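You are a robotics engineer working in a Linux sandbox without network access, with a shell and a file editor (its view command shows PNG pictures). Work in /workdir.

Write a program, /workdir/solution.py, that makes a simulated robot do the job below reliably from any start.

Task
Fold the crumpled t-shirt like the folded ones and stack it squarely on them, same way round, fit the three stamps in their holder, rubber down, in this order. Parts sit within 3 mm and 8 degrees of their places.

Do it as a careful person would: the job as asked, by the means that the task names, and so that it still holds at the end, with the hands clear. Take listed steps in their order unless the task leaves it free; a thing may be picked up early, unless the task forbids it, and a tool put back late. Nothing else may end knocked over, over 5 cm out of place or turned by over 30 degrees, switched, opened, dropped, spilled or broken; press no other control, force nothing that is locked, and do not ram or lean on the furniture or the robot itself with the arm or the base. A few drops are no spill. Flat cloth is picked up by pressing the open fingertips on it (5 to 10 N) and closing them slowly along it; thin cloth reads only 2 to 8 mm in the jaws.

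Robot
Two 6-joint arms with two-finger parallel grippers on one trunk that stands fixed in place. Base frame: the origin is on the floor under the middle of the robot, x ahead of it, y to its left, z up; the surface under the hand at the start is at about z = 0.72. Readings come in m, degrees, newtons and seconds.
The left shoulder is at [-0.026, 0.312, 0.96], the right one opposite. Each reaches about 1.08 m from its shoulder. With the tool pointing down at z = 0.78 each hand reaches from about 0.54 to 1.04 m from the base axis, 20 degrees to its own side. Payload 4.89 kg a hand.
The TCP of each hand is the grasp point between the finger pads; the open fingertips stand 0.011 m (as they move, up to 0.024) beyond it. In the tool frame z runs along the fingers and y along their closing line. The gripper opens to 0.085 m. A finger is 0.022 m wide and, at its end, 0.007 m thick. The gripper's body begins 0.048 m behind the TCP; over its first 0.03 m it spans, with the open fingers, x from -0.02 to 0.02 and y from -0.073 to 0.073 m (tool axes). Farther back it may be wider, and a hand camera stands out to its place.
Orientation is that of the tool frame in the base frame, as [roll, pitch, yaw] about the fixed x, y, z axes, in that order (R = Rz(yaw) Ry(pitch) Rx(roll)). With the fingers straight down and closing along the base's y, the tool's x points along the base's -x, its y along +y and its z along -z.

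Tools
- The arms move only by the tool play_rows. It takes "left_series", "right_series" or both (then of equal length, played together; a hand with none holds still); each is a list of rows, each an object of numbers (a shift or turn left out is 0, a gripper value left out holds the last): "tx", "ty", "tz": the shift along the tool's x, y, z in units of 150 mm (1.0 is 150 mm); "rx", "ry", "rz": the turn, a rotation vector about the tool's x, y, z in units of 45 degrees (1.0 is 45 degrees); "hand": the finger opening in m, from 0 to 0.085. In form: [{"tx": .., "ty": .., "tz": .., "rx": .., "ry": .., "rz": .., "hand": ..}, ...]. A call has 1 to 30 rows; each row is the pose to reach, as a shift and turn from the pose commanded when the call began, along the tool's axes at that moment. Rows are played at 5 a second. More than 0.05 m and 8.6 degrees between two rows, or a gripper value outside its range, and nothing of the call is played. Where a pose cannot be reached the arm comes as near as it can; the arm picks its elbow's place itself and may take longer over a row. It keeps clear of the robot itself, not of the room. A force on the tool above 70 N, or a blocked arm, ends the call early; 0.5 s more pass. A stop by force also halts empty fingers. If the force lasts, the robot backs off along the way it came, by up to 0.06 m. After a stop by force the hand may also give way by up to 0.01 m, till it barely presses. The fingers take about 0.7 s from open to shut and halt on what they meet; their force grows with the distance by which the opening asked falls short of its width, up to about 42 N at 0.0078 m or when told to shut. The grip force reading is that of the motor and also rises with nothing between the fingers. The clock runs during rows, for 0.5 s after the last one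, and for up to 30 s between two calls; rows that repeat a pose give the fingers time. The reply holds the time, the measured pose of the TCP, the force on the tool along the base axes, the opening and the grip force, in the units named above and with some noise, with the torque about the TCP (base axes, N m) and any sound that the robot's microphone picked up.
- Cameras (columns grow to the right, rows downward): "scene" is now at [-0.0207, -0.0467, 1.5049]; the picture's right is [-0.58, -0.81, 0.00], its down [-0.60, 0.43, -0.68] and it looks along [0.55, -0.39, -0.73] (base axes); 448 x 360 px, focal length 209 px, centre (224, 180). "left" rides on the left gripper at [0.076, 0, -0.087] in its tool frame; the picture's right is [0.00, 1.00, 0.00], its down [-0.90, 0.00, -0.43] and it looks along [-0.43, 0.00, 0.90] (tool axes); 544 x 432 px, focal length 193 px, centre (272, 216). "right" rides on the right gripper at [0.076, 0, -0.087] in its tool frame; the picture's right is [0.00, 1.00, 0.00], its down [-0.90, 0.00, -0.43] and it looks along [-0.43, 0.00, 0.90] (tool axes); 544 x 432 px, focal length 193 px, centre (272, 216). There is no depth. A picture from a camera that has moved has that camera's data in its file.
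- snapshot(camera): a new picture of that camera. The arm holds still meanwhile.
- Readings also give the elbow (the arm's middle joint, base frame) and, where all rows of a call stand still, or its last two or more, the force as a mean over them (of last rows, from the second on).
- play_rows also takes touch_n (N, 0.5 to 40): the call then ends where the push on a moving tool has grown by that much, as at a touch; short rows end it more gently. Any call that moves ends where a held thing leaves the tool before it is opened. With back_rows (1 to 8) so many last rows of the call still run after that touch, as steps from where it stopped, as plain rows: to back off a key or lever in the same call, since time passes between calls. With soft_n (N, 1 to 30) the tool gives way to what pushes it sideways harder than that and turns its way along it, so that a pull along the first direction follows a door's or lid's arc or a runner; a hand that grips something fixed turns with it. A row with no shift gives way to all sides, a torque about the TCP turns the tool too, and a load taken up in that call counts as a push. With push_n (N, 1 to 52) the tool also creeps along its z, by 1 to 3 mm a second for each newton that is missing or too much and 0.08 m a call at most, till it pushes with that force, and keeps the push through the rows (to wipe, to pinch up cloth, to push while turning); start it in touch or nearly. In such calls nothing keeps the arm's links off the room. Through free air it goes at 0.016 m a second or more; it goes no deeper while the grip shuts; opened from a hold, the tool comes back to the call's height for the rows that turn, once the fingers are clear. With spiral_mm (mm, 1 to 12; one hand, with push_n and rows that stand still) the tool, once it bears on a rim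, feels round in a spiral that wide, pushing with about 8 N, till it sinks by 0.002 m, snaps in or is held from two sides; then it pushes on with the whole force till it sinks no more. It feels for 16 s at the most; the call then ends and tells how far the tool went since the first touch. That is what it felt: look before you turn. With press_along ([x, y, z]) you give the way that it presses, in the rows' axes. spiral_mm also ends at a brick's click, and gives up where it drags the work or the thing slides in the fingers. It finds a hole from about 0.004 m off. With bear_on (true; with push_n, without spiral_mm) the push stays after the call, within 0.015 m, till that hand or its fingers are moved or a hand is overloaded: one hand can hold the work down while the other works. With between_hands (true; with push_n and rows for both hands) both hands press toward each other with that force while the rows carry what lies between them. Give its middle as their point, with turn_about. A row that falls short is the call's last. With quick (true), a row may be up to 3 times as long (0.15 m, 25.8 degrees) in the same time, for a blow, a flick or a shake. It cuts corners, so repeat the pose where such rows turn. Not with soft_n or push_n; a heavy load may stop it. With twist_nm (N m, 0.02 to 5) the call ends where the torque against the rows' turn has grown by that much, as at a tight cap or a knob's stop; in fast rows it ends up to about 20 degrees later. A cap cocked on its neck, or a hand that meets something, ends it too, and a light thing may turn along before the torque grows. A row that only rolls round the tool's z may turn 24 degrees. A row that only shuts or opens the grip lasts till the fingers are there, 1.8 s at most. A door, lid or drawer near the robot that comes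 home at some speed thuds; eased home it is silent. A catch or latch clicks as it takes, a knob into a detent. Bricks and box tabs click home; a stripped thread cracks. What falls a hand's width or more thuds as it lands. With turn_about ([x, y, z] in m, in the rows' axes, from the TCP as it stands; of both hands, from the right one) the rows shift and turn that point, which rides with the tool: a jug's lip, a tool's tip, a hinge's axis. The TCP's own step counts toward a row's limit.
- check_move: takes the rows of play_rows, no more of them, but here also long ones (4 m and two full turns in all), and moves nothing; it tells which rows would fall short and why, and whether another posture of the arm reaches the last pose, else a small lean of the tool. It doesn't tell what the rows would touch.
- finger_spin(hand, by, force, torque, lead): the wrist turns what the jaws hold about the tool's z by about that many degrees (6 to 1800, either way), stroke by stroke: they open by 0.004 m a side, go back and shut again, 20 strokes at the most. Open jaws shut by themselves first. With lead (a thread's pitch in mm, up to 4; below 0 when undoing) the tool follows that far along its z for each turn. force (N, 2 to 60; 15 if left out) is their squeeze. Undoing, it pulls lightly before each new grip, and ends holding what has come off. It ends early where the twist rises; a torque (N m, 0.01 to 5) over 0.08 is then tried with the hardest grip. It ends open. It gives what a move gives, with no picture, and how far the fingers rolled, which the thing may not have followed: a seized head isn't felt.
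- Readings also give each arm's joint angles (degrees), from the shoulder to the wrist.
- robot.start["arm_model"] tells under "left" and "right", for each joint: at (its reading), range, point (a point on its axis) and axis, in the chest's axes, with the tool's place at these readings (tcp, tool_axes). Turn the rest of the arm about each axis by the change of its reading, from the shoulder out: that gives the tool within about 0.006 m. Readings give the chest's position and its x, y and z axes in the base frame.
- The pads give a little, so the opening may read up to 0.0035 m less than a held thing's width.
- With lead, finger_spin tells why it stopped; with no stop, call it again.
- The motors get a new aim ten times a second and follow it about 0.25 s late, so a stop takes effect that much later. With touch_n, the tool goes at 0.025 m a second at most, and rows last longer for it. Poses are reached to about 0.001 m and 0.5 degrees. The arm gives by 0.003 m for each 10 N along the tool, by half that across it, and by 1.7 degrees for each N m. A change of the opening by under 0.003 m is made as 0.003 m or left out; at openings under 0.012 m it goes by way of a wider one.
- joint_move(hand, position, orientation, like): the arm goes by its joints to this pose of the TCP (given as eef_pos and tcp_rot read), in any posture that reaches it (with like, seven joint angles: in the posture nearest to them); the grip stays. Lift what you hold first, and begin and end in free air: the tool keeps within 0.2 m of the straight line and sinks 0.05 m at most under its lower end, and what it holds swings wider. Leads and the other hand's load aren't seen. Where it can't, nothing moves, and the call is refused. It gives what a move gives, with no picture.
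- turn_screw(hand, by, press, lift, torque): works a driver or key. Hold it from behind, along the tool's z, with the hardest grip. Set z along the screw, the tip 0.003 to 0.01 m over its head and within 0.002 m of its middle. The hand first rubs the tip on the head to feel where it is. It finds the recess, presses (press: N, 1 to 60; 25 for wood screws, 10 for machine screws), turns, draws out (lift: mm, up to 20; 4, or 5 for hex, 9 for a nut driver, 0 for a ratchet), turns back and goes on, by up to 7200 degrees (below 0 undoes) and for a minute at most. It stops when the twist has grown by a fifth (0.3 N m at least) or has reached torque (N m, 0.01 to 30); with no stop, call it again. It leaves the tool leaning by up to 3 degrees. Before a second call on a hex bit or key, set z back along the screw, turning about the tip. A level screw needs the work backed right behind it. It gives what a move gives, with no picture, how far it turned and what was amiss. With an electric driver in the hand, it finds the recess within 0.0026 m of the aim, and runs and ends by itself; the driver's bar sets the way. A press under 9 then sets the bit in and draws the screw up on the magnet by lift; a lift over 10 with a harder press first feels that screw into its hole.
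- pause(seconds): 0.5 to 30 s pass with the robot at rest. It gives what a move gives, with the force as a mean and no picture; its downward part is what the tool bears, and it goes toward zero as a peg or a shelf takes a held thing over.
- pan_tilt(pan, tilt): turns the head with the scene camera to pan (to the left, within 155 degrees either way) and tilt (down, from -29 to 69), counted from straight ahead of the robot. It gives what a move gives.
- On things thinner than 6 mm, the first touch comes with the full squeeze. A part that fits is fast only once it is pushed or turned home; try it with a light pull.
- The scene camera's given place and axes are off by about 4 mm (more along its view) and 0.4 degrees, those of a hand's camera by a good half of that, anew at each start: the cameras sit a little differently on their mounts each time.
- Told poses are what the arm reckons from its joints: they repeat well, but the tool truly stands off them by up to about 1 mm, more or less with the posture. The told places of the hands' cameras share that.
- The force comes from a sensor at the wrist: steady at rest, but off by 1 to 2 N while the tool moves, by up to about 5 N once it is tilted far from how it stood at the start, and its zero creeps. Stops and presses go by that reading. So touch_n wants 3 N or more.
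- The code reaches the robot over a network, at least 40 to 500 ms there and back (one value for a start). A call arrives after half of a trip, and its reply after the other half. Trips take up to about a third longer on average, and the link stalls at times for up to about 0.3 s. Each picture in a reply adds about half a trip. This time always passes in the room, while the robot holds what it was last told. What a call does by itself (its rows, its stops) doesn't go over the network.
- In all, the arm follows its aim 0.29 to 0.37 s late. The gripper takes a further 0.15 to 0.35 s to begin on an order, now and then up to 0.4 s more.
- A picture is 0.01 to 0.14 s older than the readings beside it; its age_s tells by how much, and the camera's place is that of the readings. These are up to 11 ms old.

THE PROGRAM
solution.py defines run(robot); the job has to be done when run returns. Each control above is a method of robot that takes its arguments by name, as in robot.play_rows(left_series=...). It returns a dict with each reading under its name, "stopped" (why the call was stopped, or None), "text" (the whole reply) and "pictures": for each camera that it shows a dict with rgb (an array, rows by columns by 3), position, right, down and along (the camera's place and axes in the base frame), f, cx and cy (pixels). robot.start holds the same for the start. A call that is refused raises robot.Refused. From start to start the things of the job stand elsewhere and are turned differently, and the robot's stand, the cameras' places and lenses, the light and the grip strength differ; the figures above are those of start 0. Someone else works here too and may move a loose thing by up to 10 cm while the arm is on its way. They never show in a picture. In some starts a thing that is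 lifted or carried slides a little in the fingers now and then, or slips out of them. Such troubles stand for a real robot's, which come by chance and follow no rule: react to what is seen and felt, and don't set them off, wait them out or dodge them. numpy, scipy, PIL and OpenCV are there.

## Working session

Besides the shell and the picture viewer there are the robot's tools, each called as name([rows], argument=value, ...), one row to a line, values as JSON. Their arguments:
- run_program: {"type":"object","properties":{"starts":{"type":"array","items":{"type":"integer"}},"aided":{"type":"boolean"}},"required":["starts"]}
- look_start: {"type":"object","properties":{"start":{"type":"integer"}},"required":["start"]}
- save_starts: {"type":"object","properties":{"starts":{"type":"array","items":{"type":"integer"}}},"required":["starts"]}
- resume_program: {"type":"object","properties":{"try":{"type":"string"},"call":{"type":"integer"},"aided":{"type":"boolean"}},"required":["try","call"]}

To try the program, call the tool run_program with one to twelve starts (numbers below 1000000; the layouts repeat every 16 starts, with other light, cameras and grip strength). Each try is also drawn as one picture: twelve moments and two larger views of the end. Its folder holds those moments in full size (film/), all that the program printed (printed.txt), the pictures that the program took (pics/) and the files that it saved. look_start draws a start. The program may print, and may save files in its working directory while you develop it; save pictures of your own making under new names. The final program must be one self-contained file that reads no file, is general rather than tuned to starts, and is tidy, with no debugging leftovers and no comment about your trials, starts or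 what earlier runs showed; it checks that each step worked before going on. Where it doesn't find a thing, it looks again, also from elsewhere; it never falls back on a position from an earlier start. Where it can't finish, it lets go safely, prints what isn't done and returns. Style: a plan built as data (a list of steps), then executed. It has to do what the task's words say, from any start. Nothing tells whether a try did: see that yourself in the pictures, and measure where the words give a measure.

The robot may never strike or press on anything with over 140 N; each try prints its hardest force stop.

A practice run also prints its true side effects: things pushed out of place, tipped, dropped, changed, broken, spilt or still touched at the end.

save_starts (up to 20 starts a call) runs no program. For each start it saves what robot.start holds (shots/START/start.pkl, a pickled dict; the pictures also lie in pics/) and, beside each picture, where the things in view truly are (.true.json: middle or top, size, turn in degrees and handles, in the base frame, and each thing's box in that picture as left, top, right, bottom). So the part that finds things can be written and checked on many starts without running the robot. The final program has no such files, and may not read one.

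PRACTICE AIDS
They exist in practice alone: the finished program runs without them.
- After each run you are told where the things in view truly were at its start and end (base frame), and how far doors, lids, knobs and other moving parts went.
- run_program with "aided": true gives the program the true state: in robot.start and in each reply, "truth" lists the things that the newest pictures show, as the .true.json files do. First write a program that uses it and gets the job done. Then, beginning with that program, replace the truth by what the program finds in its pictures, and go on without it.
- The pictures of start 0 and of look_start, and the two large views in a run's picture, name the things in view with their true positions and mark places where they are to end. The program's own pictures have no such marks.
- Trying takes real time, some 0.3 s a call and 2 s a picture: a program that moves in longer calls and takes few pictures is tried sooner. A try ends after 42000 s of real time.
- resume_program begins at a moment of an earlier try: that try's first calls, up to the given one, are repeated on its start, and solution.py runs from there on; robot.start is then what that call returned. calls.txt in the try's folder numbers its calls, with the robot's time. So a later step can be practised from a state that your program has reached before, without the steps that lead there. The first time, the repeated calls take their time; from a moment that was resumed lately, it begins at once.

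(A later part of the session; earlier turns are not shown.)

```bash
cd /workdir && cat src/e_ways.py src/f_worker.py
```

```text
# ---------------------------------------------------------------- finding room for the arms
# A track is a row of poses of the closed fingertips, and begins where they take hold. Choices of
# tracks come as an array (choice, track, pose, 6). A way gives each track a hand and its TCP poses.
# A margin is the distance by which something keeps within its limits.

PARKED = {hand: pose((0.02, 0.77 * SIDE[hand]), 1.2, 60 * SIDE[hand]) for hand in HANDS}
DODGES = np.vstack([lean * heading(np.arange(0, 360, 90)) for lean in (16, 32)])
PINCH_LEAN = 12
AMPLE, ENOUGH, BARELY = 0.06, -0.003, -0.008
BERTH, TRAVEL_BERTH = 0.017, 0.04
BETWEEN = 4

Way = namedtuple("Way", "poses margin")


def tracks_at(tracks, places):
    """Tracks given in a thing's own frame, for each of its places."""
    tracks, places = np.asarray(tracks), np.reshape(places, (-1, 1, 1, 3))
    return pose(placed(tracks[..., :2], places), tracks[..., 2], tracks[..., 3] + places[..., 2],
                turned(tracks[..., 4:], places[..., 2]))


def chained(*parts):
    """Tracks put together from their parts; a part with one choice goes with all choices of the others."""
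    parts = [np.array(part, ndmin=4) for part in parts]
    count = max(len(part) for part in parts)
    return np.concatenate([np.broadcast_to(part, (count, *part.shape[1:])) for part in parts], 2)


def soft_least(*margins):
    margins = np.clip(np.broadcast_arrays(*margins, AMPLE), -1, 1)
    return -0.012 * np.log(np.exp(-margins / 0.012).sum(0))


def filled(hand, poses, pivots=None):
    """The poses with others in between, on arcs round the pivots or else round the arm's foot."""
    facing = 0.0 if pivots is None else 90 * SIDE[hand]
    pivots = np.broadcast_to(ARM_FOOT[hand] if pivots is None else pivots, poses[:, :2].shape)
    out = poses[:, :2] - pivots
    columns = [*pivots.T, norm(out), wrap(bearing(out) - facing) + facing, *poses[:, 2:].T]
    steps = np.arange((len(poses) - 1) * BETWEEN + 1) / BETWEEN
    x, y, radius, angle, *rest = (np.interp(steps, np.arange(len(poses)), column) for column in columns)
    return np.column_stack([np.stack([x, y], -1) + radius[:, None] * heading(angle), *rest])


def arm_margin(room, hand, p, berth=BERTH):
    """The arm's margin to its limits, to the trunk and, beyond the berth, to tall things."""
    stretch, links = posture(hand, p).stretch, arm_links(hand, p)
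    margins = [STRETCH_LIMIT + 0.01 - stretch, stretch - STRETCH_LEAST, 0.002 * (ROLL_LIMIT - abs(roll(hand, p))),
               clear_of_itself(links)]
    if room:
        spots = np.moveaxis(np.linspace(links[..., :7, 0, :], links[..., :7, 1, :], 7), 0, -3)
        beside = np.maximum(room.grid.read(room.tall_distance, spots[..., :2], 1.0), 0)
        gaps = np.hypot(beside, np.maximum(spots[..., 2] - TALL_Z, 0)) - LINK_RADII[:7]
        margins.append(gaps.min((-1, -2)) - berth)
    return np.min(margins, 0)


def both_margin(room, poses, berth=BERTH):
    poses = {**PARKED, **poses}
    apart = arms_apart(poses["left"], poses["right"])
    return np.minimum(apart, np.minimum(*(arm_margin(room, hand, poses[hand], berth) for hand in HANDS)))


def finely(poses):
    """The poses on the straight steps through each hand's row of poses."""
    return {hand: np.linspace(p[:-1], p[1:], 5, axis=1).reshape(-1, 6) for hand, p in poses.items()}


def closing_way(p):
    """The way in which the outer finger closes at a pinch; the fingers lean a little that way."""
    line = heading(p[..., 3] + 90)
    return line * np.sign(np.round(dot(line, p[..., 4:]), 3))


def with_approach(poses):
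    """The poses of a track, after that from which its pinch begins."""
    first = poses[..., :1, :]
    return np.concatenate([first + pose(-0.02 * closing_way(first), 0.02), poses], -2)


def hand_poses(room, hand, tracks, role, flip, dodge, pinch_too=vec(0)):
    """One hand's TCP poses for one track of each choice, and their margins; a dodge is added to its lean."""
    tips = tracks[:, role]
    poses = tips.copy()
    if dodge is not None:
        sideways = heading(tips[:, 0, 3])
        poses[:, 0, 4:] += sideways * np.clip(0.7 * dot(sideways, dodge), -PINCH_LEAN, PINCH_LEAN) * pinch_too[:, None]
        poses[:, 1:, 4:] += dodge
    for _ in range(2):
        poses[..., :3] = tips[..., :3] - fingertip(0) * pointing(poses)
        if dodge is not None:
            poses[:, 1:] = within_reach(hand, poses[:, 1:])
    poses[..., 3] += flip
    if tracks.shape[1] == 2:
        across = wrap(bearing(SIDE[hand] * (tips - tracks[:, 1 - role])) - 90)
        poses[..., 3] = np.unwrap(poses[..., 3] - across, period=360) + across
        poses[..., 3] -= 360 * np.round(roll(hand, poses).mean(-1, keepdims=True) / 360)
    else:
        poses[..., 3] -= 360 * np.round(roll(hand, poses) / 360)
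    awkward = 0.0004 * norm(poses[..., 4:] - tips[..., 4:]).max(-1) + 0.00003 * abs(roll(hand, poses)).max(-1)
    awkward += 0.0001 * abs(np.diff(poses[..., 3])).sum(-1)
    return poses, np.minimum(arm_margin(room, hand, with_approach(poses)).min(-1), AMPLE - awkward)


def dodging_poses(room, hand, tracks, role, flip, wanted):
    """The same, with the hand leaning out of the way where room is tight; at the pinch it leans sideways only."""
    poses, margins = hand_poses(room, hand, tracks, role, flip, vec(0, 0))
    tight = np.flatnonzero((-0.08 < margins) & (margins < wanted))
    at_pinch = arm_margin(room, hand, with_approach(poses[tight, :1])).min(-1) < wanted - 0.005
    outwards = tracks[tight, role, -1, :2] - tracks[tight, role - 1, -1, :2]
    for dodge in DODGES if len(tight) else ():
        leaning, gains = hand_poses(room, hand, tracks[tight], role, flip, dodge, at_pinch)
        if tracks.shape[1] == 2:
            gains = np.minimum(gains, norm(outwards) - 0.11 - 0.0042 * unit(outwards) @ dodge)
        better = gains > margins[tight] + 0.005
        poses[tight[better]], margins[tight[better]] = leaning[better], np.minimum(gains[better], wanted + 0.004)
    return poses, margins


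def ways_for(room, tracks, wanted, may_lean=True):
    """All choices of tracks, for each way of sharing them out to the hands and of turning these."""
    for order in itertools.permutations(HANDS, tracks.shape[1]):
        variants = [[dodging_poses(room, hand, tracks, role, flip, wanted) if may_lean else
                     hand_poses(room, hand, tracks, role, flip, None) for flip in (0, 180)]
                    for role, hand in enumerate(order)]
        for chosen in itertools.product(*variants):
            poses, margins = dict(zip(order, (p for p, _ in chosen))), [margin for _, margin in chosen]
            hopeful, apart = np.min(margins, 0) > -0.04, np.full(len(tracks), -0.2)
            both = {**PARKED, **{hand: p[hopeful] for hand, p in poses.items()}}
            apart[hopeful] = arms_apart(both["left"], both["right"]).min(-1)
            yield Way(poses, soft_least(*margins, apart))


def margins_of(room, tracks):
    """The best margin that each choice of tracks has."""
    return np.max([way.margin for way in ways_for(room, tracks, 0.022)], 0)


def best_way(room, tracks, merits=AMPLE, may_lean=True):
    """The best way through one of the choices, filled in; merits are other margins of the choices."""
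    ways = list(ways_for(room, np.asarray(tracks), 0.01, may_lean))
    scores = soft_least([way.margin for way in ways], merits)
    best = (-np.inf, None)
    for index in np.argsort(-scores, axis=None)[:25]:
        variant, choice = np.unravel_index(index, scores.shape)
        poses = {hand: p[choice] for hand, p in ways[variant].poses.items()}
        pivots = sum(poses.values())[:, :2] / 2 if len(poses) == 2 else None
        poses = {hand: filled(hand, p, pivots) for hand, p in poses.items()}
        if may_lean:
            poses = {hand: np.vstack([p[:1], within_reach(hand, p[1:])]) for hand, p in poses.items()}
        margin = both_margin(room, finely({hand: with_approach(p) for hand, p in poses.items()})).min()
        best = max(best, (soft_least(margin, scores[variant, choice]), Way(poses, margin)), key=lambda pair: pair[0])
    return best[1]


def above(hand, p, height, slant):
    """The pose p taken up to this height, on a slant towards the arm's foot."""
    rise = max(0, height - p[2])
    return within_reach(hand, p + pose(slant * rise * unit(ARM_FOOT[hand] - p[:2]), rise))


def shortfall(room, poses, leeway):
    """By how much a route lacks the leeway; near its ends it need not have more room than these have."""
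    poses = finely(poses)
    margins = both_margin(room, poses, TRAVEL_BERTH)
    wanted = [margins[end] + 0.2 * np.min([norm(p[:, :3] - p[end, :3]) + (norm(p[-1] - p[0]) < 1) for p in poses.values()], 0)
              for end in (0, -1)]
    return np.max(np.minimum(leeway, np.minimum(*wanted)) - margins)


def route(room, here, goals, leeway):
    """Rows of poses for both hands through free air: the plainest route that has room."""
    best = (np.inf, None)
    for plainest in range(3):
        for height, slant in ((0.93, 0), (1.07, 0), (0.93, 3), (1.25, 0)) if room else ((1.2, 0),):
            up, over = ({hand: above(hand, p, height, slant) for hand, p in ends.items()} for ends in (here, goals))
            detours = ([[]],
                       [[{**up, hand: over[hand]}] for hand in HANDS],
                       [[{**up, hand: PARKED[hand]}, {**over, hand: PARKED[hand]}] for hand in HANDS] + [[PARKED]])
            for detour in detours[plainest]:
                stations = [here, up, *detour, over, goals]
                poses = {hand: filled(hand, np.array([station[hand] for station in stations])) for hand in HANDS}
                poses = {hand: np.vstack([within_reach(hand, p[:-1]), p[-1:]]) for hand, p in poses.items()}
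                best = min(best, (shortfall(room, poses, leeway), poses), key=lambda pair: pair[0])
                if best[0] < 0.006:
                    return poses
    return best[1]


def legs_of(poses, speed, first=0, last=-1, gaps={}):
    """The legs through filled poses, from one of the original poses to a later one."""
    stations = range(0, len(next(iter(poses.values()))), BETWEEN)
    return [Leg({hand: p[i + 1] for hand, p in poses.items()}, speed, gaps) for i in range(stations[first], stations[last])]


# ---------------------------------------------------------------- looking and handling

CAMERA_BACK = 0.076
EMPTY_GAP = 0.0006
PINCH_PUSH = 6
VANTAGES = [(0.40, 0.80, 1.28), (0.62, 0.72, 1.22), (0.62, 0.25, 1.25), (0.42, 0.22, 1.28),
            (0.30, 0.90, 1.25), (0.50, 0.50, 1.32), (0.75, 0.45, 1.15)]


class Worker(Arms):
    """The two arms, and what is known of the room and the things in it."""

    def __init__(self, robot):
        super().__init__(robot)
        self.vantages, self.overviews = itertools.cycle(VANTAGES), []
        self.room = self.pile = self.holder = self.flat_places = None
        self.shirt_near = self.shirt_angle = self.heart_end = self.cloth = None
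        self.way, self.leeway = None, 0.015

    def move(self, *legs):
        """Plays the legs; if they end early, the arms are given more room from then on."""
        reply = self.play(*legs)
        if cut_short(reply):
            self.leeway += 0.01
            raise Setback(f"a move ended early ({reply['stopped'] or 'out of reach'})")

    def travel(self, goals, gaps={}):
        """Takes hands through free air to these poses; a hand that has none is parked."""
        poses = route(self.room, {hand: self.pose(hand) for hand in HANDS}, {**PARKED, **goals}, self.leeway)
        self.move(*legs_of(poses, BRISK, 0, 1), *legs_of(poses, FAST, 1, -2, gaps), *legs_of(poses, BRISK, -2, -1, gaps))

    def view(self, hand, middle, z, half, cell):
        return View(self.snapshot(hand), Grid(middle - half, middle + half, cell), z, self.gap(hand))

    def look(self, middle, height, z=TABLE_Z, half=0.42, cell=0.002, turn=0):
        """A view of the place from the hand that gets over it best."""
        choices = []
        for hand, lean in itertools.product(HANDS, range(0, 60, 5)):
            outwards = unit(middle - ARM_FOOT[hand])
            p = pose(middle, z, bearing(outwards) / 2 + turn, outwards * lean)
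            p[:3] -= height * pointing(p)
            choices.append((min(both_margin(self.room, {hand: p}), 0.03) - 0.0003 * lean, hand, p))
        _, hand, p = max(choices, key=lambda choice: choice[0])
        self.travel({hand: p}, {hand: OPEN})
        return self.view(hand, middle, z, half, cell)

    def look_closely(self, middle, z, half, cell, yaw=90.0):
        """Two views from straight above and from opposite sides, so that the camera's errors cancel."""
        choices = []
        for hand, turn in itertools.product(HANDS, range(-75, 91, 15)):
            yaws = yaw + turn + vec(0, 180)
            poses = pose(middle + CAMERA_BACK * heading(yaws), z + 0.115, yaws)
            poses[:, 3] -= 360 * np.round(roll(hand, poses) / 360)
            choices.append((min(both_margin(self.room, {hand: poses}).min(), 0.03) - 0.0003 * abs(turn), hand, poses))
        _, hand, poses = max(choices, key=lambda choice: choice[0])
        for p in sorted(poses, key=lambda p: abs(p[3] - self.pose(hand)[3])):
            self.travel({hand: p}, {hand: OPEN})
            yield self.view(hand, middle, z, half, cell)

    def pinch(self, way, span=0.04):
        """Presses the open fingertips on the cloth's edge and closes them along it, the inner one resting."""
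        todo = {hand: poses[0] for hand, poses in way.poses.items()}
        inwards = {hand: pose(closing_way(p), 0) for hand, p in todo.items()}
        for attempt in range(3):
            down = {hand: raised(p, 0.003 + fingertip(span) - fingertip(0)) + inwards[hand] * (0.008 * attempt - span / 2)
                    for hand, p in todo.items()}
            if attempt == 0:
                self.travel({hand: within_reach(hand, raised(p, 0.05)) for hand, p in down.items()},
                            dict.fromkeys(todo, span))
                self.move(Leg(down, 0.1))
                self.check_cloth_unmoved(next(iter(todo)))
                self.way, self.cloth, self.heart_end = way, None, None
            else:
                self.move(grip_leg(todo, span), Leg({hand: raised(p, 0.02) for hand, p in down.items()}, GENTLE),
                          Leg(down, 0.1))
            rest = {hand: self.aim(hand) for hand in todo}
            closing = [Leg({hand: p + inwards[hand] * span / 2 * share for hand, p in rest.items()}, span / 1.1,
                           dict.fromkeys(todo, span * (1 - share))) for share in (1 / 3, 2 / 3, 1)]
            self.play(*[grip_leg(todo, span)] * 3, *closing, grip_leg(todo, 0.0), push_n=PINCH_PUSH)
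            todo = {hand: p for hand, p in todo.items() if self.gap(hand) < EMPTY_GAP}
            if not todo:
                return
        raise Setback("the fingers caught no cloth")

    def check_cloth_unmoved(self, hand):
        view = self.view(hand, self.pose(hand)[:2], self.cloth.view.z, 0.09, 0.003)
        depth = self.cloth.grid.read(self.cloth.grid.depth(self.cloth.mask), view.grid.points)
        gone = view.seen & (depth > 0.012) & (view.red_blue > -0.1) & ~(view.red() | view.green())
        come = view.blue() & (depth < -0.03) & ~by_pile(self, view.grid.points, 0.04)
        self.unmoved = (view.grid.area(gone), view.grid.area(come))
        if view.grid.area(gone | come) > 0.001:
            raise Setback("the shirt no longer lies as it was seen")

    def carry(self, *legs):
        """Moves what the hands hold, and makes sure that they still do."""
        self.move(*legs)
        if any(self.gap(hand) < EMPTY_GAP for hand in self.way.poses):
            raise Setback("it slipped out of the fingers")

    def release(self, by=0.026, sweep=0.0):
        """Opens the fingers, sweeps on to comb down what they held, and draws them back along themselves."""
        poses, self.way = self.way.poses, None
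        for length in np.linspace(sweep, 0, 4):
            swept = {hand: self.aim(hand) + pose(length * unit(p[-1, :2] - p[-2, :2]), 0) for hand, p in poses.items()}
            if both_margin(self.room, swept) > ENOUGH:
                break
        back = {hand: p - np.append(0.04 * pointing(p), np.zeros(3)) for hand, p in swept.items()}
        self.move(Leg({}, gaps={hand: min(self.gap(hand) + by, OPEN) for hand in poses}), Leg(swept, 0.08),
                  *(Leg({hand: within_reach(hand, raised(p, up)) for hand, p in back.items()}, speed)
                    for up, speed in ((0, 0.12), (0.05, BRISK))))

    def let_go(self):
        """Sets down whatever is still held: at the end of its way if that is near, else back where it lay."""
        self.cloth = None
        if not self.way:
            return
        poses = self.way.poses
        off = sum(norm(p[:, :3] - self.pose(hand)[:3]) for hand, p in poses.items()) / len(poses)
        if off[-1] > 0.04 and any(self.gap(hand) > EMPTY_GAP for hand in poses):
            self.shirt_near = np.mean([p[0, :2] for p in poses.values()], 0)
            with contextlib.suppress(Setback):
                self.play(*[Leg({hand: raised(p[i], 0.006) for hand, p in poses.items()}, GENTLE)
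                            for i in range(off.argmin(), -1, -1)])
        with contextlib.suppress(Setback):
            self.release(0.02)
```

```bash
cd /workdir && cat src/g_find.py src/h_spread.py
```

```text
# ---------------------------------------------------------------- steps: looking round

def survey(work):
    """Maps the tables from several places, and tells the pile from the crumpled shirt."""
    for x, y, z in itertools.islice(work.vantages, 4):
        work.travel({hand: pose((x, y * SIDE[hand]), z) for hand in HANDS}, dict.fromkeys(HANDS, OPEN))
        work.overviews += [View(work.snapshot(hand), ROOM_GRID, TABLE_Z, OPEN) for hand in HANDS]
        if len(work.overviews) == 2:
            work.call("pan_tilt", pan=0, tilt=55)
            work.overviews.append(View(work.snapshot("scene"), ROOM_GRID, TABLE_Z))
    work.room = room = Room(work.overviews)
    if len(room.shirts) < 2:
        raise Setback("the pile and the crumpled shirt are not both in view")
    for pile in room.shirts[:4]:
        with contextlib.suppress(Setback):
            work.pile = find_pile(work, room.middle(pile))
            heap = next(piece for piece in room.shirts if piece is not pile)
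            work.shirt_near = room.middle(heap)
            room.settle(pile, heap)
            work.flat_places = places_to_fold(room, work.pile)
            return
    raise Setback("none of the shirts in view is folded")


def find_pile(work, near):
    """The place of the pile's top shirt."""
    for height in (0.33, 0.42):
        cloth = Cloth(work.look(near, height, PILE_Z - 0.004, 0.26, 0.0015))
        fit, near = cloth.packet(), cloth.middle
        if cloth.whole:
            break
    if not fit or fit.share < 0.85 or not 0.031 < cloth.area < 0.045:
        raise Setback("the pile is not in view")
    return fit.place


def by_pile(work, points, margin):
    return (abs(unplaced(points, work.pile) + (PACKET_LENGTH / 2, 0)) < margin + vec(PACKET_LENGTH, PACKET_WIDTH) / 2).all(-1)


def find_shirt(work):
    """The shirt as it lies on the table now, or None if it shows nowhere beside the pile."""
    if work.cloth:
        return work.cloth
    elsewhere = [vec(0.55, y) for y in (0.0, 0.5, -0.5, 0.95, -0.95)]
    for near in [work.shirt_near] + sorted(elsewhere, key=lambda spot: norm(spot - work.shirt_near)):
        with contextlib.suppress(Setback):
            for height, turn in ((0.53, 0), (0.53, 0), (0.6, 70)):
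                view = work.look(near, height, TABLE_Z + 0.008, turn=turn)
                points = view.grid.points
                work.cloth = Cloth(view, by_pile(work, points, 0.035) | (work.room.clearance(points) < -0.12))
                work.shirt_near = near = work.cloth.middle
                if work.cloth.whole and norm(near - points.mean((0, 1))) < 0.15:
                    break
        if work.cloth:
            return work.cloth


def find_holder(work):
    """Measures the holder's place and tells which way round it stands."""
    room = work.room
    round_pile = placed((-PACKET_LENGTH / 2, 0) + 0.25 * heading(np.arange(0, 360, 90)), work.pile)
    for near in [room.middle(piece) for piece in room.holders[:3]] + list(round_pile):
        with contextlib.suppress(Setback):
            rough = holder_in(work.look(near, 0.28, RIM_Z, 0.25), near)
            views = work.look_closely(rough[:2], RIM_Z, 0.14, 0.0007, rough[2])
            work.holder = agreed_place([pockets_matched(view, holder_in(view, rough[:2])) for view in views], 360)
            return
    raise Setback("the holder is not in view")


def agreed_place(places, symmetry):
    first, second = places
    turn = wrap(second[2] - first[2], symmetry)
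    if norm(second[:2] - first[:2]) > 0.014 or abs(turn) > 10:
        raise Setback("two views disagree")
    return vec(*(first[:2] + second[:2]) / 2, first[2] + turn / 2)


def find_stamp(work, stamp):
    """The stamp's place, and the close views of it."""
    offsets = [vec(-0.05, 0)] + [radius * heading(angle) for radius in (0.17, 0.33) for angle in range(210, -150, -60)]
    for spot in placed(offsets, (*work.holder[:2], work.pile[2])):
        with contextlib.suppress(Setback):
            overview = work.look(spot, 0.25, TABLE_Z + STAMP_HEIGHT, 0.33, 0.0012)
            for mark in sorted(marks_in(overview, stamp), key=lambda mark: norm(mark - work.holder[:2]))[:2]:
                with contextlib.suppress(Setback):
                    views = list(work.look_closely(mark, TABLE_Z + STAMP_HEIGHT, 0.085, 0.0005))
                    return agreed_place([stamp_in(view, stamp, mark) for view in views], stamp.symmetry), views
    raise Setback(f"the {stamp.name} stamp is not in view")


# ---------------------------------------------------------------- steps: spreading the shirt out

PINCH_DEPTH = 0.03
DROP, USUAL_SLACK = 0.31, 0.08
MIRRORS = np.array([(1, 1), (1, -1)])

Hold = namedtuple("Hold", "corner inwards length")
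HEM_HOLD = Hold(vec(-SHIRT_LENGTH, 0.125), vec(1, 0), 0.41)
SLACK_HOLD = Hold(vec(-SHIRT_LENGTH, 0.1), vec(1, 0), 0.41)
SHOULDER_HOLD = Hold(vec(-0.041, 0.122), vec(-0.92, -0.39), 0.37)


def pinch_pose(edge, inwards, depth=PINCH_DEPTH, z=TABLE_Z):
    """Where the fingertips meet when they take an edge; they lean a little towards the cloth."""
    return pose(edge + depth * inwards, z + 0.002, bearing(inwards) - 90, 3 * inwards)


def lay_track(end, yaw, along, length, lean=30, rest=0.014, drag=0.04, z=TABLE_Z):
    """Lays hanging cloth of this length down by drawing it along; its leading face comes to lie below."""
    behind = vec(length + drag, length + drag - 0.02, (length + drag + 0.05) / 2, 0.07, 0)
    heights = vec(length + 0.04, length - 0.01, length / 2 + 0.02, 0.05, rest)
    return pose(end - behind[:, None] * along, z + heights, yaw, np.outer(vec(0, 0, 0.35, 0.7, 1), -lean * along))


def lay_down(work, poses, first, sweep=0.0):
    """Follows a way that ends with a lay track, and lets go."""
    work.carry(*legs_of(poses, BRISK, first, -5))
    work.shirt_near = np.mean([p[::BETWEEN][[-4, -1], :2] for p in poses.values()], (0, 1))
    work.move(*legs_of(poses, 0.3, -5, -2), *legs_of(poses, GENTLE, -2))
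    work.release(sweep=sweep)


def lifted_ends(starts):
    """Tracks from pinches at the two ends of a drawn-out shirt up, and apart till it is taut."""
    line = unit(starts[::-1, :2] - starts[:, :2])
    lifts = pose(starts[:, :2] + 0.015 * line, TABLE_Z + DROP + 0.08, bearing(line) - 90)
    return np.stack([starts, lifts, lifts - pose(USUAL_SLACK / 2 * line, 0)], 1)


def draw_out(work, cloth, starts, span=0.04):
    """Lifts the shirt by the first of these pinches that is in reach, and draws it out, the print's heart to the left."""
    length = 0.49
    places, clear = work.room.places(np.array([(0.06, 0.04), (-length, 0.11), (-length, -0.11), (0.06, -0.04)]), 1200)
    next_holds = [lifted_ends(np.array([pinch_pose(vec(0, 0), vec(-1, 0)), pinch_pose(vec(-length, y), vec(1, 0))]))
                  for y in (0.07, -0.07)]
    fitness = soft_least(clear + 0.02, *(margins_of(work.room, tracks_at(hold, places)) for hold in next_holds))
    lay = lay_track(vec(0, 0), 90, vec(1, 0), length, lean=20, drag=0.0)
    lay[0, 2] += 0.05
    for start in starts:
        by_leaf = cloth.print and (start[:2] - cloth.print.middle) @ turned(cloth.print.collarwards, -90) > 0.1
        foot_distances = [norm(places[:, :2] - foot) + 9 * (norm(start[:2] - foot) > 1.0) for foot in ARM_FOOT.values()]
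        upright = 0.2 * (1.15 - np.min(foot_distances, 0))
        merits = soft_least(fitness, upright, (-0.07 if by_leaf else 0.07) * heading(places[:, 2])[:, 1])
        good = np.argsort(-merits)[:150]
        first = [[start, pose(start[:2], lay[0, 2], start[3])]]
        way = best_way(work.room, chained(first, tracks_at([lay], places[good])), merits[good])
        if way.margin > ENOUGH:
            work.pinch(way, span)
            lay_down(work, way.poses, 0)
            return True
    return False


def by_tip(work, cloth):
    """Draws the shirt out by a cuff, or else by whatever stands out."""
    cuff, tips = cloth.find(CUFF), cloth.tips()[:6]
    if cuff.share > 0.92:
        tips = np.vstack([cloth.nearest(cuff.at((-0.108, 0.236))), tips])
    return draw_out(work, cloth, [pinch_pose(tip, unit(cloth.inwards(tip) + unit(cloth.middle - tip)), 0.035)
                                  for tip in tips if work.room.clearance(tip) > -0.03])


def onward_margins(work, places, face_up):
    """The margins for taking a shirt, laid down broadside at these places, by its hem to where it is folded."""
    hem = tracks_at([[pinch_pose(vec(-0.33, y), vec(1, 0))] for y in (0.125, -0.125)], places)
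    flat_place = work.flat_places[0][0]
    lay = tracks_at(flat_tracks(HEM_HOLD, face_up), flat_place)
    turn = abs(wrap(places[:, 2] + 180 * face_up - flat_place[2]))
    return soft_least(margins_of(work.room, chained(hem, lay[:, :, -1:])) + 0.01, 0.0006 * (90 - turn))


def broadside_way(work, cloth, ends):
    """The best way from pinches at the two ends up, apart and down; the first end is taken for the heart's."""
    first = lifted_ends(np.array([pinch_pose(end, unit(cloth.inwards(end) + unit(far - end)))
                                  for end, far in (ends, ends[::-1])]))
    half = norm(first[0, -1, :2] - first[1, -1, :2]) / 2
    side = np.array([(0.03, half + 0.01), (-0.17, 0.19), (-0.34, 0.14)])
    places, clear = work.room.places(np.vstack([side, side[::-1] * (1, -1)]), 1500)
    lays = [lay_track(vec(0, y), -90 - 90 * np.sign(y), vec(1, 0), DROP, 0, 0.012, 0.01) for y in (half, -half)]
    choices, merits = [], []
    for face_up in (True, False):
        fitness = soft_least(clear + 0.02, onward_margins(work, places, face_up))
        good = np.argsort(-fitness)[:120]
        choices.append(chained(first if face_up else first[::-1], tracks_at(lays, places[good])))
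        merits.append(fitness[good])
    return best_way(work.room, np.vstack(choices), np.concatenate(merits))


def by_ends(work, cloth):
    """Pulls a drawn-out shirt taut between its ends, and lays it down broadside."""
    ends = cloth.ends()
    if norm(ends[0] - ends[1]) < 0.38 or cloth.area > 0.7 * SHIRT_AREA:
        return False
    ways = (broadside_way(work, cloth, pair) for pair in (ends, ends[::-1]))
    way = next((way for way in ways if way.margin > ENOUGH), None)
    if not way:
        return False
    work.pinch(way)
    work.carry(*legs_of(way.poses, BRISK, 0, 1))
    wider = pull_taut(work) - 0.015 - USUAL_SLACK
    outwards = {hand: unit(way.poses[hand][:, :2] - way.poses[other(hand)][:, :2]) for hand in HANDS}
    lay_down(work, {hand: p + pose(outwards[hand] * wider / 2, 0) for hand, p in way.poses.items()}, 2)
    work.heart_end = min(way.poses.values(), key=lambda p: norm(p[0, :2] - ends[0]))[-1, :2]
    return True


def pull_taut(work):
    """Draws the hands apart till the cloth between them pulls, and tells how far that was."""
    here = {hand: work.pose(hand) for hand in HANDS}
    apart = {hand: p + pose(0.09 * unit(p[:2] - here[other(hand)][:2]), 0) for hand, p in here.items()}
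    work.play(Leg(apart, 0.05), touch_n=3)
    return sum(norm(work.pose(hand)[:2] - p[:2]) for hand, p in here.items())


def flat_tracks(hold, face_up):
    """Tracks, in the shirt's own frame, that lay it on its face from a hold at two corners."""
    along = vec(-np.sign(hold.inwards[0]), 0)
    return [lay_track((corner + PINCH_DEPTH * inwards) * (1, -1 if face_up else 1),
                      bearing(inwards) - 90 + 180 * face_up, along, hold.length, 10, 0.011)
            for corner, inwards in zip(hold.corner * MIRRORS, hold.inwards * MIRRORS)]


def lay_flat(work, cloth, hold, corners, angle):
    """Lifts the shirt by two corners of one end, and lays it down where it can be folded."""
    if cloth.print or hold is not HEM_HOLD or work.heart_end is None:
        face_up = bool(cloth.print) and cloth.print.collarwards @ heading(angle) > 0
    else:
        face_up = (work.heart_end - corners.mean(0)) @ heading(angle + 90) > 0
    onwards, firsts = np.sign(hold.inwards[0]) * heading(angle), []
    for corner, inwards in zip(corners, turned(hold.inwards * MIRRORS, angle)):
        start = pinch_pose(cloth.edge(corner, inwards, 0.015), inwards)
        firsts.append([start, pose(start[:2] + 0.08 * onwards, TABLE_Z + hold.length + 0.06, start[3])])
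    places, fitness = work.flat_places
    way = best_way(work.room, chained(firsts, tracks_at(flat_tracks(hold, face_up), places)), fitness)
    if way.margin < BARELY:
        return False
    work.pinch(way)
    lay_down(work, way.poses, 0, 0.045 * face_up)
    return True


def by_edge(work, cloth, shape, hold):
    fit = cloth.find(shape)
    found = fit.share > 0.93 and cloth.area > 0.45 * SHIRT_AREA
    return found and lay_flat(work, cloth, hold, fit.at(hold.corner * MIRRORS), fit.place[2])


def by_hem(work, cloth):
    return by_edge(work, cloth, HEM, HEM_HOLD)


def by_shoulders(work, cloth):
    return by_edge(work, cloth, SHOULDERS, SHOULDER_HOLD)


def by_corner(work, cloth):
    """Takes a shirt that lies in a triangle by the slack edge at its narrow tip, which is the hem."""
    edge = cloth.slack_edge()
    if not edge or cloth.area < 0.5 * SHIRT_AREA:
        return False
    tip, along = edge
    angle = bearing(along) + 90 * np.sign((cloth.middle - tip) @ turned(along, 90))
    corners = tip + 0.13 * along + turned(vec(0, SLACK_HOLD.corner[1]) * MIRRORS, angle)
    return lay_flat(work, cloth, SLACK_HOLD, corners, angle)


def off_pile(work):
    """Draws a shirt that lies on the pile back onto the table."""
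    work.cloth = stack_seen(work)
    collar = pinch_pose(placed(vec(-0.012, 0), work.pile), -heading(work.pile[2]), 0.045, PILE_Z)
    if not draw_out(work, work.cloth, [collar], 0.06):
        raise Setback("the shirt is out of reach")


def back_of(cloth):
    """The fit of a shirt that lies spread out on its face, or None."""
    fit = not cloth.print and cloth.area > 0.8 * SHIRT_AREA and cloth.find(BODY)
    return fit if fit and fit.share > 0.95 else None


def rolled_sides(cloth, place):
    """The sides on which the shoulder is rolled under."""
    depths = cloth.grid.read(cloth.grid.depth(cloth.mask), placed(vec(-0.058, 0.155) * MIRRORS, place))
    return vec(1, -1)[depths < -0.018]


def by_sleeve(work, cloth):
    """Draws a sleeve out from under the body, where its cuff shows."""
    fit = back_of(cloth)
    for side in rolled_sides(cloth, fit.place) if fit else ():
        outline = unplaced(cloth.outline, fit.place)
        out = np.where(abs(outline[:, 0] + 0.17) < 0.09, side * outline[:, 1], 0)
        start = pinch_pose(outline[out > out.max() - 0.004].mean(0), vec(0, -side), 0.018)
        track = [start, raised(start, 0.012), pose((-0.125, 0.215 * side), TABLE_Z + 0.012, start[3])]
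        way = best_way(work.room, tracks_at([track], fit.place))
        if out.max() > 0.162 and way.margin > ENOUGH:
            work.pinch(way)
            work.move(*legs_of(way.poses, 0.1))
            work.release()
            return True
    return False


def is_smooth(cloth, fit):
    creased = cloth.creased(fit.place, vec(-0.39, -0.1), vec(-0.06, 0.1))
    return fit.bend() < 0.02 and creased < 0.065 and not len(rolled_sides(cloth, fit.place))


HOLDS = (by_sleeve, by_sleeve, by_hem, by_hem, by_hem, by_shoulders, by_corner, by_corner, by_ends, by_tip)
SMOOTHING = (by_sleeve, by_hem)


def spread_shirt(work):
    """Takes the best hold that the shirt offers, again and again, till it lies flat on its face within reach."""
    holds = list(HOLDS)
    for _ in range(14):
        cloth = find_shirt(work)
        if not cloth:
            off_pile(work)
            continue
        fit = back_of(cloth)
        foldable = fit and folding_margins(work.room, fit.place, unplaced(cloth.outline, fit.place)) > BARELY
        worthwhile = holds if not foldable else [] if is_smooth(cloth, fit) else [h for h in SMOOTHING if h in holds]
        hold = next((hold for hold in dict.fromkeys(worthwhile) if hold(work, cloth)), None)
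        if hold is by_tip:
            holds = list(HOLDS)
        elif hold:
            holds.remove(hold)
        elif foldable:
            work.shirt_angle = fit.place[2]
            return
        else:
            raise Setback("the shirt offers no hold within reach")
    raise Setback("the shirt will not lie flat")
```

```bash
cd /workdir && cat src/i_fold.py src/j_stamps.py src/k_plan.py
```

```text
# ---------------------------------------------------------------- steps: folding and stacking

SleeveHold = namedtuple("SleeveHold", "down depth worth")
SLEEVE_HOLDS = (SleeveHold(0.0, PINCH_DEPTH, 0.03), SleeveHold(0.04, PINCH_DEPTH, 0.018), SleeveHold(0.015, 0.065, 0.015))
CROSS_FOLD_X = -0.226
CrossHold = namedtuple("CrossHold", "offsets lean worth")
CROSS_HOLDS = (CrossHold((0.068, -0.068), 0, AMPLE), CrossHold((0.076, -0.076), 0, 0.02),
               CrossHold((0.068, -0.068), 15, 0.015), CrossHold((0.068, -0.068), -15, 0.015), CrossHold((0,), 0, -0.003))
CARRY_DEPTH, CARRY_SPAN, CARRY_REST = 0.05, 0.065, 0.02


def fold_track(start, end, rest, lean=30):
    """From a pinch in an arc over to the end, the fingers leaning back onto the fold."""
    over, t = end - start[:2], np.linspace(0.25, 1, 4)
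    turn = 2 * wrap(bearing(over) - bearing(start[4:]))
    heights = 0.004 + (rest - 0.004) * t + 0.4 * norm(over) * np.sin(np.pi * t)
    return np.vstack([start, pose(start[:2] + np.outer(1 - np.cos(np.pi * t), over / 2), TABLE_Z + heights,
                                  start[3] + turn * t, np.outer(-lean * t, unit(over)))])


def side_tracks(outline, side, hold=SLEEVE_HOLDS[0]):
    """Tracks that fold in the sleeve and the hem's corner where these stand out on this side, the longer first."""
    x, y = outline[:, 0], side * outline[:, 1]
    line = np.interp(x, *np.transpose(FOLDED_SIDE[:-3:-1]))
    tracks = []
    for beyond in sorted((np.where(zone, y - line, -1) for zone in (x > -0.25, x < -0.38)), key=np.max, reverse=True):
        if beyond.max() > 0.013:
            edge_x = x[beyond > beyond.max() - 0.02].mean()
            down, depth, _ = hold if edge_x > -0.25 else SLEEVE_HOLDS[0]
            i = np.argmax(beyond - 10 * abs(x - edge_x + down) - (beyond < beyond.max() - 0.035))
            start = pinch_pose(outline[i], vec(0, -side), min(depth, 0.005 + beyond[i] / 2))
            end_y = min(2 * line[i] - side * start[1] + 0.004, side * start[1] - 0.03)
            tracks.append(fold_track(start, vec(min(x[i], -0.1), side * end_y), 0.018))
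    return tracks


def collar_edge(outline, y):
    """The point of an outline's collar end that lies so far from its middle line."""
    return outline[np.argmin(abs(outline[:, 1] - y) + (outline[:, 0] < -0.1))]


def cross_tracks(outline, hold):
    """Tracks that fold the collar end over the hem end."""
    tracks = []
    for y in hold.offsets:
        start = pinch_pose(collar_edge(outline, y), vec(-1, 0))
        tracks.append(fold_track(start, vec(2 * CROSS_FOLD_X - start[0] + 0.004, start[1]), 0.023, 15))
        tracks[-1][1:, 5] += hold.lean * vec(0.5, 1, 1, 1) - 6 * np.sign(y)
    return tracks


def carry_tracks(outline, z, places, pile):
    """Tracks that lift the folded shirt by its collar and lay it on the pile, for each of its places."""
    start = pinch_pose(collar_edge(outline, 0.0), vec(-1, 0), CARRY_DEPTH, z)
    lift = pose(start[:2] - (0.12, 0), PILE_Z + 0.26, start[3], (-15, 0))
    lay = lay_track(start[:2] + (0.02, 0), start[3], vec(1, 0), 0.18, 25, CARRY_REST, 0.01, PILE_Z)
    lay[:3, 4] = -15
    return chained(tracks_at([[start, lift]], places), tracks_at([lay], pile))


def folding_margins(room, places, outline):
    """The margins for all folds at each place; one hand will do for the sides, but two are better."""
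    def margins(*tracks, most=AMPLE):
        return np.minimum(margins_of(room, tracks_at(tracks, places)), most)

    found = [np.max([margins(*cross_tracks(STRIP[0], hold), most=hold.worth) for hold in CROSS_HOLDS], 0)]
    for side in (1, -1):
        if tracks := side_tracks(outline, side):
            first = np.max([margins(side_tracks(outline, side, hold)[0], most=hold.worth) for hold in SLEEVE_HOLDS], 0)
            found.append(np.maximum(margins(*tracks), np.min([first, *map(margins, tracks[1:])], 0)))
    return np.min(found, 0)


def places_to_fold(room, pile):
    """The best places for the flat shirt, and their margins."""
    side = np.array([(0.01, 0.05), (-0.1, 0.22), (-0.19, 0.195), (-0.2, 0.155), (-0.435, 0.15)])
    places, clear = room.places(np.vstack([side, side[::-1] * (1, -1)]), 2500)
    fitness = soft_least(clear + 0.012, margins_of(room, tracks_at(flat_tracks(HEM_HOLD, True), places)))
    good = varied(places, fitness, 450)
    places, fitness = places[good], fitness[good]
    folded = np.column_stack([placed(vec(2 * CROSS_FOLD_X, 0), places), places[:, 2] + 180])
    carrying = margins_of(room, carry_tracks(PACKET[0], TABLE_Z, folded, pile))
    fitness = soft_least(fitness, folding_margins(room, places, FLAT[0]) - 0.005, carrying)
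    good = fitting(fitness + 0.005)
    good = good[varied(places[good], fitness[good], 100)]
    return places[good], fitness[good]


def shirt_as(work, *shapes):
    """The shirt's place, and its outline in its own frame; it has to have one of these shapes."""
    cloth = find_shirt(work)
    fits = [cloth.find(shape, work.shirt_angle + np.arange(-20, 21, 5)) for shape in shapes] if cloth else []
    fit = max(fits, key=lambda fit: fit.share, default=None)
    if not fit or fit.share < 0.6:
        raise Spoilt("the shirt has lost its shape")
    work.shirt_angle = fit.place[2]
    return fit.place, unplaced(cloth.outline, fit.place)


def fold_over(work, place, *choices, sweep=0.0):
    """Folds along the first of these sets of tracks for which the arms have room, or else the roomiest."""
    ways = []
    for tracks in choices:
        ways.append(best_way(work.room, tracks_at(tracks, place)))
        if ways[-1].margin > work.leeway - 0.015:
            break
    way = max(ways, key=lambda way: way.margin)
    if way.margin < BARELY + ENOUGH:
        raise Spoilt("the shirt lies out of reach")
    work.pinch(way)
    work.move(*legs_of(way.poses, GENTLE))
    work.release(sweep=sweep)


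def fold_side(work, side):
    """Folds one side in, and again whatever of it still stands out."""
    for folds_left in range(4, -1, -1):
        place, outline = shirt_as(work, *STAGES[side])
        tracks = side_tracks(outline, side)
        if not tracks:
            return
        if folds_left:
            choices = [side_tracks(outline, side, hold) for hold in SLEEVE_HOLDS]
            fold_over(work, place, *choices[:2], *(tracks[:1] for tracks in choices))
    raise Spoilt("a side of the shirt still stands out")


def fold_across(work):
    """Folds the collar end over the hem end, which brings the collar and the print on top."""
    if not is_packet(find_shirt(work)):
        place, outline = shirt_as(work, STRIP)
        fold_over(work, place, *(cross_tracks(outline, hold) for hold in CROSS_HOLDS), sweep=0.04)
        work.shirt_near = placed(vec(1.5 * CROSS_FOLD_X, 0), place)
        if not is_packet(find_shirt(work)):
            raise Spoilt("the folded shirt is not neat")


def is_packet(cloth):
    fit = cloth and cloth.packet()
    return bool(fit) and fit.share > 0.8 and 0.03 < cloth.area < 0.047


def stack_seen(work):
    return Cloth(work.look(placed(vec(-PACKET_LENGTH / 2, 0), work.pile), 0.33, PILE_Z + 0.015, 0.3, 0.0015))


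def carry_to_pile(work, cloth, z):
    """Lifts the folded shirt by its collar and lays it on the pile."""
    place = cloth.packet().place
    way = best_way(work.room, carry_tracks(unplaced(cloth.outline, place), z, place, work.pile))
    if way.margin < ENOUGH:
        raise Spoilt("the folded shirt lies out of reach")
    work.cloth = cloth
    work.pinch(way, CARRY_SPAN)
    work.carry(*legs_of(way.poses, GENTLE, 0, 1), *legs_of(way.poses, 0.3, 1, 2))
    work.move(*legs_of(way.poses, 0.15, 2))
    work.release()


def stack_shirt(work):
    """Lays the folded shirt on the pile, and lays it anew if it is not square with it."""
    cloth, z = find_shirt(work), TABLE_Z
    if not is_packet(cloth):
        raise Spoilt("the shirt has come unfolded")
    work.pile = find_pile(work, placed(vec(-PACKET_LENGTH / 2, 0), work.pile))
    for _ in range(3):
        carry_to_pile(work, cloth, z)
        cloth, z = stack_seen(work), PILE_Z
        if not is_packet(cloth):
            raise Spoilt("the shirt has come unfolded")
        place = cloth.packet().place
        corners = vec(0, -PACKET_LENGTH)[:, None] * (1, 0)
        if norm(placed(corners, place) - placed(corners, work.pile)).max() < 0.02:
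            return
    raise Spoilt("the shirt does not lie squarely on the pile")


# ---------------------------------------------------------------- steps: fitting the stamps

TIP_HEIGHT = 0.016
FINGER_PLAY = 0.014


def room_for_grip(work, views, stamp, place, yaw, width):
    """The margin of the open fingers to what stands round the stamp, and of the gripper's body to the pile."""
    grid = views[0].grid
    standing = sum(view.blue() | view.wooden() & ~view.orange() for view in views) == len(views)
    own = abs(unplaced(grid.points, place)) < np.ptp(stamp.shape[0], axis=0) / 2 + 0.004
    fingers = [(x, side * (width + FINGER_PLAY + y) / 2) for x in (-0.011, 0, 0.011) for y in (0, 0.022) for side in (1, -1)]
    free = -grid.read(grid.depth(grid.opened(standing & ~own.all(-1), 0.003)), placed(fingers, (*place[:2], yaw)), -1)
    body = placed([(x, y) for x in (-0.08, 0.02) for y in (-0.07, 0, 0.07)], (*place[:2], yaw))
    return 2 * min(free.min(), 0.02) - 0.01 * by_pile(work, body, 0.01).sum()


def way_to_pocket(work, stamp, place, views):
    """The best way from a grip on the stamp down into its pocket."""
    pocket = placed(stamp.pocket, work.holder)
    on_holder = (abs(unplaced(place[:2], work.holder)) < HOLDER_SIZE / 2).all()
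    past_pile = by_pile(work, np.linspace(place[:2], pocket, 20), 0.035).any()
    tips = TIP_HEIGHT + vec(RIM_Z if on_holder else TABLE_Z, *[PILE_Z + (0.07 if past_pile else 0.003)] * 2,
                            RIM_Z + 0.005, POCKET_Z)
    tracks, merits = [], []
    for angle, width in stamp.widths.items():
        merit = room_for_grip(work, views, stamp, place, place[2] + angle, width)
        for turn in np.arange(0, 360, stamp.symmetry):
            yaws = angle + vec(place[2], place[2], *[work.holder[2] + turn] * 3)
            tracks.append([pose([place[:2]] * 2 + [pocket] * 3, tips + fingertip(width) - fingertip(0), yaws)])
            merits.append(merit)
    way = best_way(work.room, tracks, vec(*merits), may_lean=False)
    if way.margin < ENOUGH - 0.02:
        raise Setback(f"the {stamp.name} stamp is out of reach")
    return way


def grip_stamp(work, stamp, place, way):
    (hand, poses), = way.poses.items()
    width = stamp.widths[min(stamp.widths, key=lambda angle: abs(wrap(poses[0, 3] - place[2] - angle, 180)))]
    work.travel({hand: raised(poses[0], 0.045)}, {hand: width + FINGER_PLAY})
    mark_near(work.view(hand, place[:2], TABLE_Z + STAMP_HEIGHT, 0.04, 0.001), stamp, place[:2], 0.009)
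    work.move(Leg({hand: raised(poses[0], 0.022)}, 0.1))
    if cut_short(work.play(Leg({hand: poses[0]}, 0.03), touch_n=7)):
        raise Setback("a finger met something beside the stamp")
    work.way = way
    work.move(grip_leg([hand], width - 0.01))
    if abs(work.gap(hand) + 0.001 - width) > 0.004:
        raise Setback(f"the fingers do not hold the {stamp.name} stamp squarely")


def lower_into_pocket(work, way):
    """Sets the stamp down in its pocket, and feels round for that if it comes to rest on the rim."""
    (hand, poses), = way.poses.items()
    work.carry(*legs_of(way.poses, 0.1, 0, 1), *legs_of(way.poses, GENTLE, 1, 2), *legs_of(way.poses, 0.1, 2, 3))
    work.play(Leg({hand: raised(poses[-1], -0.006)}, 0.015), touch_n=5)
    if work.pose(hand)[2] > poses[-1, 2] + 0.003:
        work.play(Leg({hand: work.aim(hand)}), push_n=12, spiral_mm=7)
    if work.gap(hand) < EMPTY_GAP or work.pose(hand)[2] > poses[-1, 2] + 0.004:
        raise Setback("the stamp does not go into its pocket")
    work.release(FINGER_PLAY)


def pressed_home(work, stamp, hand):
    """Presses on the stamp in its pocket with shut fingers, and tells whether its top is as low as it should be."""
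    seated = pose(placed(stamp.pocket, work.holder), POCKET_Z + STAMP_HEIGHT + fingertip(0), work.pose(hand)[3])
    work.move(Leg({hand: raised(seated, 0.04)}, GENTLE), grip_leg([hand], 0.0), Leg({hand: raised(seated, 0.012)}, 0.1))
    work.play(Leg({hand: raised(seated, -0.008)}, 0.015), touch_n=8)
    height = work.pose(hand)[2] - seated[2]
    work.move(Leg({hand: raised(seated, 0.05)}, GENTLE))
    return abs(height) < 0.0025


def fit_stamp(work, stamp):
    place, views = find_stamp(work, stamp)
    way = way_to_pocket(work, stamp, place, views)
    grip_stamp(work, stamp, place, way)
    lower_into_pocket(work, way)
    if not pressed_home(work, stamp, *way.poses):
        raise Setback(f"the {stamp.name} stamp does not sit in its pocket")


# ---------------------------------------------------------------- the plan

Step = namedtuple("Step", "name action arguments needs attempts", defaults=((), None, 4))

PLAN = [
    Step("survey the tables", survey, attempts=3),
    Step("spread the shirt out on its face", spread_shirt, needs="survey the tables", attempts=8),
    Step("fold in one side", fold_side, (1,), "spread the shirt out on its face"),
    Step("fold in the other side", fold_side, (-1,), "fold in one side"),
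    Step("fold the collar end over", fold_across, needs="fold in the other side"),
    Step("stack the shirt on the pile", stack_shirt, needs="fold the collar end over"),
    Step("measure the holder", find_holder, needs="survey the tables", attempts=2),
    *(Step(f"fit the {stamp.name} stamp", fit_stamp, (stamp,), "measure the holder", 6) for stamp in STAMPS),
    Step("take the hands clear", Worker.travel, ({},), attempts=2),
]
REDO_FROM = 1


def run(robot):
    work, done, failures, index = Worker(robot), {None}, Counter(), 0
    while index < len(PLAN):
        step = PLAN[index]
        if step.needs not in done or failures[step.name] >= step.attempts:
            index += 1
            continue
        try:
            step.action(work, *step.arguments)
            done.add(step.name)
            index += 1
        except Setback as setback:
            print(f"{step.name}: {setback}")
            failures[step.name] += 1
            work.let_go()
            if isinstance(setback, Spoilt) and failures[step.name] < step.attempts:
                done -= {later.name for later in PLAN[REDO_FROM:]}
                index = REDO_FROM
    missing = [step.name for step in PLAN if step.name not in done]
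    print("Not done: " + "; ".join(missing) if missing else "All steps are done.")
```

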